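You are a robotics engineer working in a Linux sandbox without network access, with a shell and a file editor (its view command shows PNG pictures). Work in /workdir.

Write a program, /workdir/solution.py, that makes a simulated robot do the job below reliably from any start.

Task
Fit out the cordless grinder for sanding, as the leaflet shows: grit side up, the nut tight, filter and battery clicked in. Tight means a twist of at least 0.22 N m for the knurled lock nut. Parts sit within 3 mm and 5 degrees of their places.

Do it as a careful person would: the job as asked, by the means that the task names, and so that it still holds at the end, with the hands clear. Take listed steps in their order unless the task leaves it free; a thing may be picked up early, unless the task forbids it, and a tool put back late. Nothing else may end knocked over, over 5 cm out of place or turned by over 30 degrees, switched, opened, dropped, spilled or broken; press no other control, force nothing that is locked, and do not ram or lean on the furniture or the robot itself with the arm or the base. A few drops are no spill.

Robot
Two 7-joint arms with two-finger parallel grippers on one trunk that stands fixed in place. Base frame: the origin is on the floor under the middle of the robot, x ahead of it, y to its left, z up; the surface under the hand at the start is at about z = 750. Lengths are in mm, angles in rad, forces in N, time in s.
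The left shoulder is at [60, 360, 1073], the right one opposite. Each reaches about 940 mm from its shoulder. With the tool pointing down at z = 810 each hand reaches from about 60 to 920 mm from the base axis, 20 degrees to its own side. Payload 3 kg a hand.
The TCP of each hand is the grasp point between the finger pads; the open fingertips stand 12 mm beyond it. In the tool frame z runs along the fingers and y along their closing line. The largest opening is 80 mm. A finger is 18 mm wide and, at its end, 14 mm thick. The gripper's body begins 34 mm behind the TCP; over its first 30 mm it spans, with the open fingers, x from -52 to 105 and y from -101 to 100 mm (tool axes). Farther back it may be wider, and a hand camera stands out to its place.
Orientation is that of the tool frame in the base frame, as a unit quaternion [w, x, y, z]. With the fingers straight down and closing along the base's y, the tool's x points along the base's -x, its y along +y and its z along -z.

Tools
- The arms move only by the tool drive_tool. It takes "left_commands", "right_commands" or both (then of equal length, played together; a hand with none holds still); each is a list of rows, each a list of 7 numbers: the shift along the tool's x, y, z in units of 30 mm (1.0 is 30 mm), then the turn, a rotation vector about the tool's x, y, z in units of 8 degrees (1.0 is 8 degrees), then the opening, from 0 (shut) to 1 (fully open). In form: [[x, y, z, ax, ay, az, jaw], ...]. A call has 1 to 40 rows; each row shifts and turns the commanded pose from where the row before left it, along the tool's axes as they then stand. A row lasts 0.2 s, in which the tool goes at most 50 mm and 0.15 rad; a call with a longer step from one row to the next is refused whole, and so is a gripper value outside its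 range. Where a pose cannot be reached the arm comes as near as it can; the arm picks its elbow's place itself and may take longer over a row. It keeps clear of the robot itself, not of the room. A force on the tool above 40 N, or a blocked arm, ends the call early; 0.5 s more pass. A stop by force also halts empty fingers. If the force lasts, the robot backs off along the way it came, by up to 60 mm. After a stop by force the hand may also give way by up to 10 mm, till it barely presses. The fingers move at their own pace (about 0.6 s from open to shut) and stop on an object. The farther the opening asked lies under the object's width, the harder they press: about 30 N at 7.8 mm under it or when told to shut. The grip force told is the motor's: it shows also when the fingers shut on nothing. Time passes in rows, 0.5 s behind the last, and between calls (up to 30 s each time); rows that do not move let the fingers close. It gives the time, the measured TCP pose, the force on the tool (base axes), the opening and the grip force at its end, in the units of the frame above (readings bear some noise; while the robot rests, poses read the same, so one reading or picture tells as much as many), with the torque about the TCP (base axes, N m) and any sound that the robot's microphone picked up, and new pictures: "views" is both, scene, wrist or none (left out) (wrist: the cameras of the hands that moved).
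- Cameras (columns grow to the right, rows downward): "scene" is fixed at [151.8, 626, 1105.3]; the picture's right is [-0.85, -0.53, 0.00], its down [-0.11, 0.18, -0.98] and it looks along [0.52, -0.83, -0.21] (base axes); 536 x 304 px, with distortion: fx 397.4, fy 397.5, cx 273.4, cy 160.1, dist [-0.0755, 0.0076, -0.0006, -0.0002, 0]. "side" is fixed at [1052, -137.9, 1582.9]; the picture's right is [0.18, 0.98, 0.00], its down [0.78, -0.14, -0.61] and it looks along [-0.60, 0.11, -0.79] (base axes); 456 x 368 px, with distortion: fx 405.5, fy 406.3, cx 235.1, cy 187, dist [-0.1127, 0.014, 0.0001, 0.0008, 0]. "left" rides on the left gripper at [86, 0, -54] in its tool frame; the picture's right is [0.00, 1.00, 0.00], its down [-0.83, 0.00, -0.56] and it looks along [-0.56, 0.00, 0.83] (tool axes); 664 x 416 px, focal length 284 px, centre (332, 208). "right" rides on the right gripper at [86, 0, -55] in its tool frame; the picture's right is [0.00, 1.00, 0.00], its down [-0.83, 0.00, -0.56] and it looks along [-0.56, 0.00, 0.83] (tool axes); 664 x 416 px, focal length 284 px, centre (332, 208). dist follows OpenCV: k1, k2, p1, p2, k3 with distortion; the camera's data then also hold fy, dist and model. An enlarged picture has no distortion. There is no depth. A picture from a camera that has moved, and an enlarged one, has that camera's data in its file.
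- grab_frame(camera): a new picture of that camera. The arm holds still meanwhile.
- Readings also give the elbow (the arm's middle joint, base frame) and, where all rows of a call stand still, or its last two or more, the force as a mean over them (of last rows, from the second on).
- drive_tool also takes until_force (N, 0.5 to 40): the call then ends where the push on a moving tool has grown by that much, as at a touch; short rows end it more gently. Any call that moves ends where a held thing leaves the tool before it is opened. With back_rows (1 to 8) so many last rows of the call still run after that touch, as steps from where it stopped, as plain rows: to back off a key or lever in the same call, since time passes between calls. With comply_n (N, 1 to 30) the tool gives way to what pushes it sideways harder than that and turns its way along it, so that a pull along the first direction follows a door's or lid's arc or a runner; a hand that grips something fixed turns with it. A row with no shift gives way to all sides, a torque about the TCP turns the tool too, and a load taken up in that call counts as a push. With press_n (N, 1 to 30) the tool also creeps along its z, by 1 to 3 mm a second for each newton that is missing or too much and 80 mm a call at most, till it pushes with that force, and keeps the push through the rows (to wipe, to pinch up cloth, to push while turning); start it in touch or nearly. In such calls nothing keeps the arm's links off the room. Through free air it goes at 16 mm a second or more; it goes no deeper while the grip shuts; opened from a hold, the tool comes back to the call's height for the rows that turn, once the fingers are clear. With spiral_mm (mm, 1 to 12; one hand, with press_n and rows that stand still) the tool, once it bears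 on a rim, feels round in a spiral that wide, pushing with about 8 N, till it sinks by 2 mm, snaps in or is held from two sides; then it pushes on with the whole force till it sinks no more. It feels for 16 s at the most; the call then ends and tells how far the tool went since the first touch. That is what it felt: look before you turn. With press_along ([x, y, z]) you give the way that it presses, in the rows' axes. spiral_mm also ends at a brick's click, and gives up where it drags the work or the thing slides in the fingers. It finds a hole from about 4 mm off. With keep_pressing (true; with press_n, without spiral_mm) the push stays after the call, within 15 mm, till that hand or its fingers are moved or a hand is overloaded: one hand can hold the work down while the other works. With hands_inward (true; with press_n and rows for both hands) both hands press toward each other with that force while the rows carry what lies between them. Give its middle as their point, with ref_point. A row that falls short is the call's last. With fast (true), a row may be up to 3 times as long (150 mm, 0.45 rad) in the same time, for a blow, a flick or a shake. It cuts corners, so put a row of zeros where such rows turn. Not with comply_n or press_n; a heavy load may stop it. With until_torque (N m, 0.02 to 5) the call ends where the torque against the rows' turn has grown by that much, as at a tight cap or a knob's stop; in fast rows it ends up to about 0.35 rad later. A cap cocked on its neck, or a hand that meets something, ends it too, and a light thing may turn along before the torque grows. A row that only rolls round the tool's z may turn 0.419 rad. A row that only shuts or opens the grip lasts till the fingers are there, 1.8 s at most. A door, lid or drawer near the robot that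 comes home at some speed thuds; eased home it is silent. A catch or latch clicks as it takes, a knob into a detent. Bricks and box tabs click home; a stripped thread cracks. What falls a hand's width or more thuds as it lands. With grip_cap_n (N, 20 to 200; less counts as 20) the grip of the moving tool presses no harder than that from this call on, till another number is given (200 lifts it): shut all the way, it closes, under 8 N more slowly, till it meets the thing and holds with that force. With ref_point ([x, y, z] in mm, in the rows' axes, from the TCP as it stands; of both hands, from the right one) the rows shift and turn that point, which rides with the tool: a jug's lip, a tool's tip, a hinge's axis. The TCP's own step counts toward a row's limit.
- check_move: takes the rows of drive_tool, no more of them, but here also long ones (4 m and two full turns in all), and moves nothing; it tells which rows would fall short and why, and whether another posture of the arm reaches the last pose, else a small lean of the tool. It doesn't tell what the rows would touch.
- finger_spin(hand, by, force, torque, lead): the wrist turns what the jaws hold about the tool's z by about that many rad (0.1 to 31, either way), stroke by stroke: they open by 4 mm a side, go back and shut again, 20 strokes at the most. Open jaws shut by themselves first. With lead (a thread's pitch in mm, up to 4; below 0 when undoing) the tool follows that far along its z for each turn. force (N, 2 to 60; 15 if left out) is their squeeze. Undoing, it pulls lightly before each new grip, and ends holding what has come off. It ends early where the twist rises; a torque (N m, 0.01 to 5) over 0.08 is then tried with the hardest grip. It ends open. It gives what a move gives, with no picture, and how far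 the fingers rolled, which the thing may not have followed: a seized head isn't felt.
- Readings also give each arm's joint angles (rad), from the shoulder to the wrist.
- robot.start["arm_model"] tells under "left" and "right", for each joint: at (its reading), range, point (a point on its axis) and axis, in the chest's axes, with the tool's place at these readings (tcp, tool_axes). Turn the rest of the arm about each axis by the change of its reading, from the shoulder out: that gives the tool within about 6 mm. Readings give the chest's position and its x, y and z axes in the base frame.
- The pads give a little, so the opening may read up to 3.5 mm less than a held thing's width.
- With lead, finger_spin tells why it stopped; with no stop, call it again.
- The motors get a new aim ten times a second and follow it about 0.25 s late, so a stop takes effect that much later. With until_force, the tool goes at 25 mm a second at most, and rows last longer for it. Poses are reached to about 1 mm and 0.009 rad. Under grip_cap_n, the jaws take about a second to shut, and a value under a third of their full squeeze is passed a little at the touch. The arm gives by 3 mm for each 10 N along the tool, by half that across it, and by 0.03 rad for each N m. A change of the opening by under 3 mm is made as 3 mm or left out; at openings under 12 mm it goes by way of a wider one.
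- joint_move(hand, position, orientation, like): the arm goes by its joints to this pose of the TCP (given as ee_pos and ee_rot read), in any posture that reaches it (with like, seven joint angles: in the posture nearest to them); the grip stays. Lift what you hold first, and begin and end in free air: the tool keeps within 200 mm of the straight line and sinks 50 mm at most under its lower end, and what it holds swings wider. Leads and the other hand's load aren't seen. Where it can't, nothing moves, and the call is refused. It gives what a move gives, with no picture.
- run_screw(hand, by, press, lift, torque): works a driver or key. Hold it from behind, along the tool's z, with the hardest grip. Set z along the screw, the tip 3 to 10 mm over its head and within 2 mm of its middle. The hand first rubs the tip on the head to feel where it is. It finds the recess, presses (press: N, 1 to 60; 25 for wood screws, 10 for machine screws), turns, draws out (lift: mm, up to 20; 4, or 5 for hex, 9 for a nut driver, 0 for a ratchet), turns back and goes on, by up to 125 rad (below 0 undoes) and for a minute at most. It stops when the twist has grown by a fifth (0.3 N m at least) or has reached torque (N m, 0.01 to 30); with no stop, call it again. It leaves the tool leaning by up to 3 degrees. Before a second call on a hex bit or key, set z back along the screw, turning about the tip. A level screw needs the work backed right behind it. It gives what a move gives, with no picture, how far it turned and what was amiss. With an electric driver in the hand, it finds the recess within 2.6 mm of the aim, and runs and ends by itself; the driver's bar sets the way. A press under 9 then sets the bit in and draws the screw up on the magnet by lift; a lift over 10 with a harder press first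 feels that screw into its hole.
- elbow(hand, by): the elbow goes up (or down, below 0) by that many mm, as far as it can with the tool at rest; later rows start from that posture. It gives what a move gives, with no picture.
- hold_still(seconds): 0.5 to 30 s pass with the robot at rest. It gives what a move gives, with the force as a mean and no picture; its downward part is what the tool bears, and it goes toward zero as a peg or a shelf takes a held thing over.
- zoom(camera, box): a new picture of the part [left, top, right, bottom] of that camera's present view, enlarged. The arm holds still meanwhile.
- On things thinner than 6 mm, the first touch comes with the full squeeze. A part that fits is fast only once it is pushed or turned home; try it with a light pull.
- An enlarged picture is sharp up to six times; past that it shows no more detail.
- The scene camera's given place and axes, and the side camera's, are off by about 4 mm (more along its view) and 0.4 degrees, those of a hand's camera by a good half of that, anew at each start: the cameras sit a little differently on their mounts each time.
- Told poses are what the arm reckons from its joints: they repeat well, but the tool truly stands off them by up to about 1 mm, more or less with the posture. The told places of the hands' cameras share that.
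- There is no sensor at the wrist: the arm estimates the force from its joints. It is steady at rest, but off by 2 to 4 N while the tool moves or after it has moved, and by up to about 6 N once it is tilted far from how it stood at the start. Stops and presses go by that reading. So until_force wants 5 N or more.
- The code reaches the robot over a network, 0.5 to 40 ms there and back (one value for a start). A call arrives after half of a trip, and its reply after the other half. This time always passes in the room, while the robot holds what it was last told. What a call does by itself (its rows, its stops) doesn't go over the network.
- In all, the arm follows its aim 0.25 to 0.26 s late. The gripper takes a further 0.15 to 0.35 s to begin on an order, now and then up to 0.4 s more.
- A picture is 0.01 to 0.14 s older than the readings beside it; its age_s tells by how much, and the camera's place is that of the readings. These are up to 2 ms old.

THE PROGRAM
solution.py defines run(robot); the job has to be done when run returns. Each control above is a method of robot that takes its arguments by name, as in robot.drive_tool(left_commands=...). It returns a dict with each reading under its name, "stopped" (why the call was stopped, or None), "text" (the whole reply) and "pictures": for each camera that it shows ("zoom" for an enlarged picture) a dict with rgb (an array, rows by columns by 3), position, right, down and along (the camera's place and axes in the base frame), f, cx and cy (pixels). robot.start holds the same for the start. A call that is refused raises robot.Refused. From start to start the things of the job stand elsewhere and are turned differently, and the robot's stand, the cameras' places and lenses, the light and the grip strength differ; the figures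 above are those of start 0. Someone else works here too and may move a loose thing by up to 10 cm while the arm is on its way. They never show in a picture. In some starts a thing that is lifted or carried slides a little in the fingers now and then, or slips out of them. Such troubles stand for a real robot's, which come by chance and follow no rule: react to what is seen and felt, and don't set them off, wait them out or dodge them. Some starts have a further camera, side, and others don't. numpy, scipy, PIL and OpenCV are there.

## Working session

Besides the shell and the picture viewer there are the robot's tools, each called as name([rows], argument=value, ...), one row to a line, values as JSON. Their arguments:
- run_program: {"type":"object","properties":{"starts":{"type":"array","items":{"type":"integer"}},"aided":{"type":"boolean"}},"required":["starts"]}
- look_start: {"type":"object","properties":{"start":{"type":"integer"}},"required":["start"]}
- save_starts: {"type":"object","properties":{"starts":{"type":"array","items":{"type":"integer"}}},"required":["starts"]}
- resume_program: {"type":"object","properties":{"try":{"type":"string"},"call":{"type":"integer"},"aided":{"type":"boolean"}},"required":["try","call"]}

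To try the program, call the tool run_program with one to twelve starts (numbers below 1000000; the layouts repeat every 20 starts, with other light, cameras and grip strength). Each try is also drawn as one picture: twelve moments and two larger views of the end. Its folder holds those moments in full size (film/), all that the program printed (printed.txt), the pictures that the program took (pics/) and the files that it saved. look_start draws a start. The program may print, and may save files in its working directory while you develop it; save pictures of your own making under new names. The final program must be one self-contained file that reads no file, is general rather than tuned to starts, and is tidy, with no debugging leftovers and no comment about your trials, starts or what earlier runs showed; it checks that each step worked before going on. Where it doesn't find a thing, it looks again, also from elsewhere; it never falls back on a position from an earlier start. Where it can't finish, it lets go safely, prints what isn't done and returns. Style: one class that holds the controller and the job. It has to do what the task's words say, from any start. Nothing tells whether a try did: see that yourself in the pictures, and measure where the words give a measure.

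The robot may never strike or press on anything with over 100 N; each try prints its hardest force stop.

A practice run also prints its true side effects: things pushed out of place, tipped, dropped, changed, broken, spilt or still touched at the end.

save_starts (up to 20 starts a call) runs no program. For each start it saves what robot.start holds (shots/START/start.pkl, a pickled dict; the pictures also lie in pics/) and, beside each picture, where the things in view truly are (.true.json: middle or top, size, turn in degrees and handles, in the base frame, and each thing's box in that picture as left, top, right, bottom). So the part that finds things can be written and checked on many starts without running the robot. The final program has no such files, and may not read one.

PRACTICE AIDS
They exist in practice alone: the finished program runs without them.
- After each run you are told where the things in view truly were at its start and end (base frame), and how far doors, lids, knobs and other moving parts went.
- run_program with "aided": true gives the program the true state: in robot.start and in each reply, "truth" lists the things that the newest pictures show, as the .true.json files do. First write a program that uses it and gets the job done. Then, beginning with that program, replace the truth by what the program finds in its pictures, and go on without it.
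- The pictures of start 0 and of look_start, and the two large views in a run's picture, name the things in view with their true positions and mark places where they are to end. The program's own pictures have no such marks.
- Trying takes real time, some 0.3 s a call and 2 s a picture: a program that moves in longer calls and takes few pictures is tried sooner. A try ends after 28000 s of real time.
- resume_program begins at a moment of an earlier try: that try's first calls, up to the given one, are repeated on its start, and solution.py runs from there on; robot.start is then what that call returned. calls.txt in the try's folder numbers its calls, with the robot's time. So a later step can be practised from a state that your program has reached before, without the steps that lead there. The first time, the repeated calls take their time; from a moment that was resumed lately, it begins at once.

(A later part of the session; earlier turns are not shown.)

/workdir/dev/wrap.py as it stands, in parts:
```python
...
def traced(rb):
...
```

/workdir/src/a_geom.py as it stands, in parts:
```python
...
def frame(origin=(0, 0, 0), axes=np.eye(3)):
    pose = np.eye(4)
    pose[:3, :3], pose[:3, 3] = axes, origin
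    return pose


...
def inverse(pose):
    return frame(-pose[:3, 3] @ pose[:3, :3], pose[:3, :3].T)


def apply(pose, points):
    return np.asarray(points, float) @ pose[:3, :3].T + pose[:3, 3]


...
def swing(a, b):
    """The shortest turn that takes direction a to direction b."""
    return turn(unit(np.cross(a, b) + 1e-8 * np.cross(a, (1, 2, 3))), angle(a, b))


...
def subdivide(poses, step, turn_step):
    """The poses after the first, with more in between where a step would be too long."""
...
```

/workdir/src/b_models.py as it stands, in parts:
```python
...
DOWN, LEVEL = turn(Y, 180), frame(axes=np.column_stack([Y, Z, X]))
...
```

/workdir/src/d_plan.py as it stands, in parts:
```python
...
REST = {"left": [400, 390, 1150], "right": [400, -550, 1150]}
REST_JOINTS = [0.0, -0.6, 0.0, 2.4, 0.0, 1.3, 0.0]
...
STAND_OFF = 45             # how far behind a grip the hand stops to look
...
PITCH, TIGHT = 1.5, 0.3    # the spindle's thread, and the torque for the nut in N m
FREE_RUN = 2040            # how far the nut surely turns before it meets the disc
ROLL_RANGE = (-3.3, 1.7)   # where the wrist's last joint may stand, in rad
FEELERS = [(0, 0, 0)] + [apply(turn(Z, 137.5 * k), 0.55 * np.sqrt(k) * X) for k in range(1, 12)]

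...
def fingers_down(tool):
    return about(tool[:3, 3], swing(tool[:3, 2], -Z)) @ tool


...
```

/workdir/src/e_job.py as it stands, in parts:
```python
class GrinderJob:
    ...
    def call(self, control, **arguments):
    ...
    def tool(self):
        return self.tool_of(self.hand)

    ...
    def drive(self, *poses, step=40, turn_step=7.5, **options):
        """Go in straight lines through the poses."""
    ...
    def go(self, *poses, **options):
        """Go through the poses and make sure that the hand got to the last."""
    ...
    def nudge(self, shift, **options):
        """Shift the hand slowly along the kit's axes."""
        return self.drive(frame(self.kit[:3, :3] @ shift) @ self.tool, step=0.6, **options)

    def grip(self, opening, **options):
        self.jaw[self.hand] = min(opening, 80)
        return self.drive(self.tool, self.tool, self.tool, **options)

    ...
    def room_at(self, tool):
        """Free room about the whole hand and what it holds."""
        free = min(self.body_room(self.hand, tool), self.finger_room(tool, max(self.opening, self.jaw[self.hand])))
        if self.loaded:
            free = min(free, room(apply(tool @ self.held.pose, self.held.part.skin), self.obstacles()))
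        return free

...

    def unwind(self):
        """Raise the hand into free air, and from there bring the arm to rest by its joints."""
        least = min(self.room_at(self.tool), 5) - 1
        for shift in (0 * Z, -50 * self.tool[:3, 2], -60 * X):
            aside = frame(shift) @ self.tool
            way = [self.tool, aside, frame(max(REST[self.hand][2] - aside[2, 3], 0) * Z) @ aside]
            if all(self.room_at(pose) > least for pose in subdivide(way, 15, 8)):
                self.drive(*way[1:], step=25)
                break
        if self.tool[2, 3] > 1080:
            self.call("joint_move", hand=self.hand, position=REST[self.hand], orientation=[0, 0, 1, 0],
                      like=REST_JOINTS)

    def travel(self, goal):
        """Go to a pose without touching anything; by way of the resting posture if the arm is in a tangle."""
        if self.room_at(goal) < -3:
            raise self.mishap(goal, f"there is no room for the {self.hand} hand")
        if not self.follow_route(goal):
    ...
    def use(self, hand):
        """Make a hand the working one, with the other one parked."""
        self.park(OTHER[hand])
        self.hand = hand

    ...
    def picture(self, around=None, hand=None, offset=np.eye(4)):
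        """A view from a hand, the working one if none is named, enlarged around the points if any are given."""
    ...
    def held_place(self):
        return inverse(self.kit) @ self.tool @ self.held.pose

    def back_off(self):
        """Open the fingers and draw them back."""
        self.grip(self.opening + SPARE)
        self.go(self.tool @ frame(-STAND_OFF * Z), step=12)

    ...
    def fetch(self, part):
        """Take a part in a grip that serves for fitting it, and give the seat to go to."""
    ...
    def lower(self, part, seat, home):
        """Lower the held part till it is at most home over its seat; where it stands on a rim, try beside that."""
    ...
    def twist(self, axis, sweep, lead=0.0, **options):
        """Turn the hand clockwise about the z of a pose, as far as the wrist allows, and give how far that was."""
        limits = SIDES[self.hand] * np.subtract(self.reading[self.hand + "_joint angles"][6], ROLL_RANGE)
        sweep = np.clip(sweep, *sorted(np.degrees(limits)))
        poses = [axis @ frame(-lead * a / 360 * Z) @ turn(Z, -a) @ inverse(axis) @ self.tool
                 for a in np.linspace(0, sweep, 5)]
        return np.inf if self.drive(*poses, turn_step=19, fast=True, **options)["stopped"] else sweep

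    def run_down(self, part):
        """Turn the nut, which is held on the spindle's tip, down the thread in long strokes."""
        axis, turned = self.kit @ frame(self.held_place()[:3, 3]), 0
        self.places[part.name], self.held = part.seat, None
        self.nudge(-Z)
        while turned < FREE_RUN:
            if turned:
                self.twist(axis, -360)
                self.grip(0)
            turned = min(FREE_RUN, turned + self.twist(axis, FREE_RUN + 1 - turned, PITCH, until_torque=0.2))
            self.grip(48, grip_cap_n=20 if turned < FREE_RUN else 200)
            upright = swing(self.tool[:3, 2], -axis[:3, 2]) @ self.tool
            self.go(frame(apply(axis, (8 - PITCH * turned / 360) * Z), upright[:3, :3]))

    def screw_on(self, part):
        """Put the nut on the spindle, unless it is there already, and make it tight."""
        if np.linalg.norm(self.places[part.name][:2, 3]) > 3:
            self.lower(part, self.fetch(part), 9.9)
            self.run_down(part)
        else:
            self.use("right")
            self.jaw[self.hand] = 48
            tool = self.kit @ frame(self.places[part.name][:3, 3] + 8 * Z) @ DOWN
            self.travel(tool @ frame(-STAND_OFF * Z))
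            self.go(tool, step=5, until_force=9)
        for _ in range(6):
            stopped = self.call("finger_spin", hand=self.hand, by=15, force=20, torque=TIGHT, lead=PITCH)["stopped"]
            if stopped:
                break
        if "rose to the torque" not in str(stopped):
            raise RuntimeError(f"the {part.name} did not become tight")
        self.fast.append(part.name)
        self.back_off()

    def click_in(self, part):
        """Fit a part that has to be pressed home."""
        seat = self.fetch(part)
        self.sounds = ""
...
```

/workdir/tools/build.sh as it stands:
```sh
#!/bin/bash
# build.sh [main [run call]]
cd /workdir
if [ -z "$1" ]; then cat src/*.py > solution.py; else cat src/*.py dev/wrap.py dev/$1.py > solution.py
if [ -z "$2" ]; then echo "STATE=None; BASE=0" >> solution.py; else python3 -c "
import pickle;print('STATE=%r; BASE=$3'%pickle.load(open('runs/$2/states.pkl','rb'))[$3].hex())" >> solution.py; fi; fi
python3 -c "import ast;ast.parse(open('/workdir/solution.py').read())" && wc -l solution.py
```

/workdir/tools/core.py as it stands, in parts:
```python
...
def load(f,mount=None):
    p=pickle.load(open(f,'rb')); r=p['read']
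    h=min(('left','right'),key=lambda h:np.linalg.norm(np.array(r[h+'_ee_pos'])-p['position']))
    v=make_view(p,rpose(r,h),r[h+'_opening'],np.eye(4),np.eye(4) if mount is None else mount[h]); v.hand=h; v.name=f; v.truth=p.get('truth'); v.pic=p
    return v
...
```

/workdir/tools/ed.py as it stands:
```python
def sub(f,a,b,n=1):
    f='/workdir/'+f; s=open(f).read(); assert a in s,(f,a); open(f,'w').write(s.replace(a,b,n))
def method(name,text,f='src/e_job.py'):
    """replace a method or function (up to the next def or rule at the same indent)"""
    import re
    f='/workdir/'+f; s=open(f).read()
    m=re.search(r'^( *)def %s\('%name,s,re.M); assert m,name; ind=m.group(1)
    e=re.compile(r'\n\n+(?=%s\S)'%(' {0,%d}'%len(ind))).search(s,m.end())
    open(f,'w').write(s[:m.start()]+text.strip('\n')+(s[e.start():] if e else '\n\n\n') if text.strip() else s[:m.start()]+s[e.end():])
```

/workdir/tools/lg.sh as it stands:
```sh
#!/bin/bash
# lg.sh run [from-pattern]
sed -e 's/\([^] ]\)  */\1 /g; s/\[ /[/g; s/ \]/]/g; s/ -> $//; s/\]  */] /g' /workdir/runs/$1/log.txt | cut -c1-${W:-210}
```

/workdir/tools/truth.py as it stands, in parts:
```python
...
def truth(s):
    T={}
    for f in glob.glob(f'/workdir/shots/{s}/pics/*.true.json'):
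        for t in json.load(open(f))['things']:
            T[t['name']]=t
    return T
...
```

```bash
cd /workdir && cat > dev/m_spin.py <<'EOF'
def main(rb):
    j=traced(rb); h=j.hand; rng=np.random.default_rng(2)
    def centre(z):
        up=swing(j.tool[:3,2],-Z)@j.tool; j.drive(frame(apply(j.kit,z*Z),up[:3,:3]),step=3)
    for tq in (.3,.4)*6+(.22,.22,.5):
        centre(125)
        r=j.call("finger_spin", hand=h, by=9, force=20, torque=tq, lead=0.01); j.picture()
        print(tq,'z %.1f'%(inverse(j.kit)@j.tool)[2,3],r.get('fingers rolled',''),r.get('strokes',''),(r['stopped'] or '')[-22:],r.get('stops so far',''),r.get('heard',''),[rb.truth[n]['yaw'] for n in('knurled lock nut','red fibre disc')])
        centre(124); ax=j.kit@frame(114*Z)
        j.twist(ax,360); j.grip(0); j.twist(ax,-15); j.twist(ax,-rng.uniform(60,200)); j.grip(50)
EOF
tools/build.sh m_spin 040_start41 246
```

```text
1988 solution.py
```

resume_program(try="040_start41", call=246, aided=true)

```text
start 41: the program ran to its end; ended at 1140 s after 135 calls; force stops 0; side effects: none; picture: runs/046_start41/film.png
truly, at the start (base frame, mm): disc guard middle [688.0, 264.0, 770.0], turned 152.0 degrees; brass inner flange middle [449.0, -310.0, 754.0], turned 130.0 degrees; rubber backing pad middle [715.0, 0.0, 803.0], turned -90.0 degrees; red fibre disc middle [715.0, -135.0, 805.0], turned -90.0 degrees; knurled lock nut middle [692.0, -223.0, 774.0], turned 76.0 degrees; orange dust filter middle [710.0, -285.0, 793.0], turned -90.0 degrees; battery pack middle [572.0, 237.0, 787.0], turned 90.0 degrees; glue spreader middle [575.0, 555.0, 1021.0], turned -65.0 degrees; used sanding disc middle [535.0, 405.0, 851.0], turned -90.0 degrees; grinder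 pad middle [535.0, 405.0, 844.0], turned to 0.0 degrees (shut 0.0, open 360.0); cut-off glue bottle middle [575.0, 555.0, 885.0], turned -90.0 degrees; cordless grinder middle [604.0, -71.0, 833.0], turned -90.0 degrees; angle grinder middle [656.0, 405.0, 786.0], turned 180.0 degrees; flat file middle [605.0, 325.0, 752.0], turned 3.0 degrees; grinder leaflet middle [866.0, -85.0, 901.0], turned -90.0 degrees; grinder kit board middle [720.0, -85.0, 785.0], turned -90.0 degrees
truly, at the end (base frame, mm): disc guard middle [606.0, -161.0, 858.0], turned -89.0 degrees; rubber backing pad middle [605.0, -181.0, 868.0], turned 82.0 degrees; red fibre disc middle [605.0, -181.0, 876.0], turned 129.0 degrees; knurled lock nut middle [605.0, -182.0, 883.0], turned -176.0 degrees; orange dust filter middle [711.0, -287.0, 793.0], turned -90.0 degrees; battery pack middle [572.0, 243.0, 785.0], turned 90.0 degrees; cordless grinder middle [604.0, -73.0, 832.0], turned -90.0 degrees; grinder kit board middle [720.0, -88.0, 785.0], turned -90.0 degrees; grinder leaflet middle [866.0, -87.0, 901.0], turned -90.0 degrees; glue spreader middle [575.0, 555.0, 1021.0], turned -65.0 degrees; laminate chip middle [720.0, -400.0, 751.0], turned 50.0 degrees; laminate chip middle [390.0, -365.0, 751.0], turned -30.0 degrees; used sanding disc middle [535.0, 405.0, 851.0], turned -90.0 degrees; grinder pad middle [535.0, 405.0, 844.0], turned to 0.0 degrees (shut 0.0, open 360.0); cut-off glue bottle middle [575.0, 555.0, 885.0], turned -90.0 degrees; laminate chip middle [475.0, 485.0, 751.0], turned -65.0 degrees
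truly, parts that move: grinder pad turns from 0 (shut) to 360 (open) degrees: 0 at the start, 0 to 0 on the way, 0 at the end
0.3 z 123.3 6.842 5 o the torque asked for   [69.0, 125.0]
0.4 z 124.5 2.164 4 o the torque asked for   [68.0, 125.0]
0.3 z 124.3 1.484 3 o the torque asked for   [69.0, 125.0]
0.4 z 124.3 5.253 5 o the torque asked for   [69.0, 125.0]
0.3 z 124.5 1.1 3 o the torque asked for   [69.0, 126.0]
0.4 z 125.6 7.749 5 o the torque asked for   [67.0, 126.0]
0.3 z 123.6 3.438 5 o the torque asked for   [67.0, 126.0]
0.4 z 125.2 4.154 4 o the torque asked for   [67.0, 127.0]
0.3 z 124.7 2.531 4 o the torque asked for   [70.0, 127.0]
0.4 z 125.6 9.006 6    [67.0, 128.0]
0.3 z 124.8 4.782 7 o the torque asked for   [69.0, 127.0]
0.4 z 124.0 6.72 5 o the torque asked for   [67.0, 127.0]
0.22 z 124.5 1.117 3 o the torque asked for   [69.0, 128.0]
0.22 z 125.0 1.798 3 o the torque asked for   [71.0, 128.0]
0.5 z 125.9 9.006 4    [68.0, 128.0]
```

```bash
cd /workdir && python3 - <<'EOF'
import pickle,numpy as np,glob,os
o=[]
for d in sorted(glob.glob('runs/0[34]*')):
    if not os.path.exists(d+'/rec.pkl'): continue
    st,log=pickle.load(open(d+'/rec.pkl','rb'))
    g=[max(r['left_grasp_force'],r['right_grasp_force']) for n,k,r in log if not isinstance(r,str) and 'left_grasp_force' in r and 'until_torque' in k]
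    sp=[(r['fingers rolled'],r['strokes']) for n,k,r in log if n=='finger_spin' and not isinstance(r,str)]
    if g and sp: o.append((max(g),d[5:],sp[-1]))
print(*['%.0f %s %s'%x for x in sorted(o)],sep='; ')
EOF
```

```text
24 040_start50 (0.192, 2); 25 038_start42 (0.838, 2); 26 040_start43 (5.445, 8); 27 038_start57 (13.596, 6); 27 040_start45 (6.004, 6); 28 038_start58 (8.919, 6); 28 038_start49 (0.367, 2); 29 040_start67 (7.854, 7); 29 035_start14 (10.996, 7); 32 038_start48 (13.823, 8); 32 040_start62 (13.823, 7); 34 031_start3 (5.445, 4); 35 040_start72 (1.117, 3); 38 040_start66 (4.52, 4); 39 035_start1 (1.501, 3); 39 040_start60 (5.62, 4); 39 031_start1 (3.595, 4); 39 034_start1 (5.48, 4); 39 040_start41 (0.471, 2); 44 040_start64 (4.8, 5); 44 031_start10 (2.443, 4); 45 035_start4 (7.4, 5)
```

```bash
cd /workdir && cat > /tmp/e.py <<'EOF'
exec(open('/workdir/tools/ed.py').read())
method('twist','')
method('run_down','''
    def spin(self, by):
        """Turn the nut on by so many rad, and tell whether it has become tight."""
        stopped = self.call("finger_spin", hand=self.hand, by=by, force=20, torque=TIGHT, lead=PITCH)["stopped"]
        if stopped and "rose to the torque" not in stopped:
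            raise RuntimeError(stopped)
        return bool(stopped)
''')
method('screw_on','''
    def screw_on(self, part):
        """Put the nut on the spindle, unless it is there already, and make it tight.

        The hand sinks with the nut, so it is raised after each turn to keep the fingertips off the disc.
        """
        if np.linalg.norm(self.places[part.name][:2, 3]) > 3:
            self.lower(part, self.fetch(part), 9.9)
            self.nudge(-Z)
            self.places[part.name], self.held = self.held_place(), None
            self.spin(2 * np.pi)
        else:
            self.use("right")
            self.jaw[self.hand] = 50
            self.travel(self.kit @ frame((NUT_GRIP_Z + STAND_OFF) * Z) @ DOWN)
        centre = apply(self.kit, [*self.places[part.name][:2, 3], NUT_GRIP_Z])
        for _ in range(12):
            self.go(frame(centre, fingers_down(self.tool)[:3, :3]), step=5, until_force=12)
            if self.spin(2 * np.pi):
                self.fast.append(part.name)
                return self.back_off()
        raise RuntimeError(f"the {part.name} did not become tight")
''')
method('unwind','''
    def unwind(self):
        """Raise the hand into free air, bit by bit if a joint is at its end, and bring the arm to rest by its joints."""
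        for _ in range(14):
            if self.tool[2, 3] > 1080:
                self.call("joint_move", hand=self.hand, position=REST[self.hand], orientation=[0, 0, 1, 0],
                          like=REST_JOINTS)
                return
            least = min(self.room_at(self.tool), 5) - 1
            for shift in (0 * Z, -50 * self.tool[:3, 2], -60 * X):
                aside = frame(shift) @ self.tool
                way = [self.tool, aside, frame((REST[self.hand][2] - aside[2, 3]) * Z) @ aside]
                if all(self.room_at(pose) > least for pose in subdivide(way, 15, 8)):
                    if self.drive(*way[1:], step=15, until_force=15)["stopped"]:
                        return
                    break
''')
sub('src/d_plan.py','''FREE_RUN = 2040            # how far the nut surely turns before it meets the disc
ROLL_RANGE = (-3.3, 1.7)   # where the wrist's last joint may stand, in rad
''','''NUT_GRIP_Z = 125.5         # the height of the hand that turns the nut
''')
EOF
python3 /tmp/e.py; python3 - <<'EOF'
import pickle
st,log=pickle.load(open('/workdir/runs/040_start41/rec.pkl','rb'))
print(log[382][2]['stopped'], '|', log[382][2]['text'][-300:]); print([k for k in log[382][2] if not k.startswith(('left','right'))])
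EOF
grep -n "def settle" -B1 -A3 src/e_job.py | head; grep -n "def spin" -B4 -A3 src/e_job.py; W=230 tools/lg.sh 040_start62 | sed -n '/install backing/,/install fibre/p' | grep -v "^\[[0-9]*\] \* \|sight_kit" | head -60
```

```text
None | ow 3 (row 3: joint 5, 6 at its end (1 is at the shoulder); short by 13.0 mm and 0.017 rad)
right joints allow a turn about the tool's z of: [0.524, -5.236]
chest position: [0.1, -0.0, 1073.0]
chest axes: [[1.0, 0.0, 0.0], [0.0, 1.0, 0.0001], [0.0, -0.0001, 1.0]]
stops so far: 1, the hardest at 195 N
['stopped', 'text', 'clock', 'chest position', 'chest axes', 'stops so far', 'pictures']
765-
766:    def settle(self, pose, height=0):
767-        """Nudge the hand till the held part stands closely over a pose."""
768-        for _ in range(8):
769-            self.go(self.carrying(pose, height), step=4, turn_step=3)
801-        self.grip(self.opening + 4)
802-        self.go(frame(-30 * (self.kit @ seat)[:3, 0]) @ self.tool, step=3)
803-        self.hand = self.other
804-
805:    def spin(self, by):
806-        """Turn the nut on by so many rad, and tell whether it has become tight."""
807-        stopped = self.call("finger_spin", hand=self.hand, by=by, force=20, torque=TIGHT, lead=PITCH)["stopped"]
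808-        if stopped and "rose to the torque" not in stopped:
[100] install backing pad -> (252s)
[100] is_fitted backing pad -> False
[100] lay_on backing pad !! the backing pad is not to be seen in the fingers
[100] fetch backing pad -> <[0. 0. 93.] [0. 0. 25.]> (72s)
[100] approach backing pad -> {left <[-16.2 34.8 18.1] [-35.3 159.1 -54.8]> d13 w28 r180 <[0. 0. 93.] [0. 0. 25.]>} (29s)
[100] plan_rim backing pad -> {left <[-16.2 34.8 18.1] [-35.3 159.1 -54.8]> d13 w28 r180 <[0. 0. 93.] [0. 0. 25.]>}
[100] travel <[400. -550. 1150.] [0. 180. 0.]> -> 2 calls room 25 j [-0.1 -0.6 -0.4 2.4 -0.2 1.3 -0.3] (12s)
[102] travel <[686.1 211.9 850.3] [-35.5 159. -54.4]> -> 2 calls room 25 j [0.1 0.5 0. 2. 1.2 0.5 -0.5] (4s)
[105] sight backing pad -> True <[110.2 179.6 27.5] [0. 0.1 -0.5]> m0.95 n192
[108] take_by_rim backing pad {left <[-16.2 34.8 18.1] [-35.3 159.1 -54.8]> d13 w28 r180 <[0. 0. 93.] [0. 0. 25.]>} -> (43s)
[116] sight_held -> in hand <[1. 2. 49.] [78.7 -78.8 61.6]> at <[112.8 171.5 71.7] [14.8 24.6 -64.]> m0.83
[117] travel <[502.3 -77. 915.4] [-90.5 57.6 -44.9]> -> 5 calls room 25 j [0.9 0.6 0.2 1.9 -1.5 1.4 -2.2] (34s)
[122] watch_spindle -> (11s)
[122] travel <[604.7 -27.7 1068.5] [104.1 -124. 20.2]> -> 2 calls room 25 j [0.5 0.5 0.2 1.4 -0.3 1.6 -0.7] (10s)
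[126] sight_spindle view -> moved [0.66 0.46 0.] kit <[604.5 -28.3 768.1] [0.1 0.1 0.1]> s0.86 n74
[126] travel <[561.8 -48.3 915.3] [-90.5 57.7 -44.6]> -> 4 calls room 15 j [0.8 0.6 0.1 1.9 -1.6 1.3 -2.2] (9s)
[131] sight_spindle view [1.50,1.50,1.50] -> moved [0.67 -1.04 0.33] kit <[605.2 -29.4 768.4] [0.1 0.1 0.1]> s0.91 n123
[131] sight_held !! the backing pad is not to be seen in the fingers
[133] recover
[133] sight_held -> in hand <[-4. 8.5 43.4] [73.1 -73.9 64.1]> at <[-9.2 2.6 128.5] [-2.5 6.3 24.7]> m0.82
[134] is_fitted backing pad -> False
[134] lay_on backing pad !! the backing pad is not to be seen in the fingers
[134] travel <[400. -550. 1150.] [0. 180. 0.]> -> 2 calls room 25 j [-0.1 -0.6 -0.4 2.4 -0.2 1.3 -0.3] (11s)
[136] travel <[510.6 -79.8 915.6] [-84.1 54.3 -46.]> -> 2 calls room 25 j [1. 0.6 0.2 1.9 -1.6 1.5 -2.2]
[138] watch_spindle -> (11s)
[138] travel <[605.8 -27.4 1068.6] [104.1 -124. 20.2]> -> 2 calls room 25 j [0.5 0.5 0.2 1.4 -0.3 1.6 -0.7] (10s)
[142] sight_spindle view -> moved [0. 0. 0.] kit <[603.6 -28.8 768.] [0.1 0.1 0.2]> s0.25 n80
[142] travel <[567.8 -51.7 915.1] [-84.1 54.2 -46.]> -> 2 calls room 15 j [0.9 0.7 0.1 1.9 -1.7 1.4 -2.2]
[145] sight_spindle view [1.50,1.50,1.50] -> moved [0.53 -0.12 0.3] kit <[604.1 -29. 768.3] [0.1 0.1 0.2]> s0.58 n119
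[145] sight_held !! the backing pad is not to be seen in the fingers
[147] recover
[147] sight_held -> in hand <[-3.1 8.7 43.2] [73.2 -74. 63.8]> at <[-0.5 -1. 132.6] [-0.1 0.1 24.7]> m0.72
[148] is_fitted backing pad -> False
[148] lay_on backing pad -> (85s)
[148] travel <[400. -550. 1150.] [0. 180. 0.]> -> 2 calls room 25 j [-0.1 -0.6 -0.3 2.4 -0.2 1.3 -0.3] (11s)
[150] travel <[509.4 -78.7 915.8] [-84.3 54.3 -45.6]> -> 2 calls room 25 j [1. 0.6 0.1 1.9 -1.6 1.5 -2.2]
[152] watch_spindle -> (11s)
[152] travel <[604.7 -27. 1068.4] [104.1 -124. 20.2]> -> 2 calls room 25 j [0.5 0.5 0.2 1.4 -0.3 1.6 -0.7] (9s)
[156] sight_spindle view -> moved [0. 0. 0.] kit <[603.6 -28.7 767.9] [0.1 0. 0.1]> s0.09 n73
[156] travel <[567.7 -50.7 915.3] [-84.3 54.3 -45.7]> -> 3 calls room 15 j [0.9 0.7 0.1 1.9 -1.7 1.4 -2.2] (6s)
[160] sight_spindle view [1.50,1.50,1.50] -> moved [0.5 -0.2 0.3] kit <[604.1 -28.9 768.2] [0.1 0. 0.1]> s0.58 n119
[160] sight_held -> in hand <[-1.1 5.5 60.1] [75. -74.8 64.1]> at <[15.5 5.4 135.] [1.6 -1.6 25.]> m0.85
[162] settle <[0. 0. 93.] [0. 0. 25.]> 29.00 -> 1 calls, at <[0. 0.3 122.3] [0.1 0.2 25.]> (4s)
[163] sight_held -> in hand <[-1.5 5.6 59.8] [74.9 -74.4 64.7]> at <[-0.4 0.6 122.1] [0.3 0.6 25.1]> m0.85
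[165] settle <[0. 0. 93.] [0. 0. 25.]> 29.00 -> 8 calls, at <[0.2 -0. 122.8] [0. -0.1 25.]> (13s)
[174] sight_held -> in hand <[-1.4 5.4 60.] [74.8 -74.2 64.8]> at <[-0.1 0.6 113.5] [0.1 0.1 24.9]> m0.87
[177] sight_held -> in hand <[-1.1 1.8 60.4] [78.5 -77.6 62.3]> at <[1. 0.7 98.8] [1.4 -4.8 24.7]> m0.84
[181] inspect backing pad -> <[0.3 0.6 91.9] [-0.3 0.1 -0.1]>
[182] is_fitted backing pad -> True
[182] travel <[400. -550. 1150.] [0. 180. 0.]> -> 2 calls room 25 j [-0.1 -0.6 -0.3 2.4 -0.2 1.3 -0.3] (5s)
[184] install fibre disc -> (178s)
```

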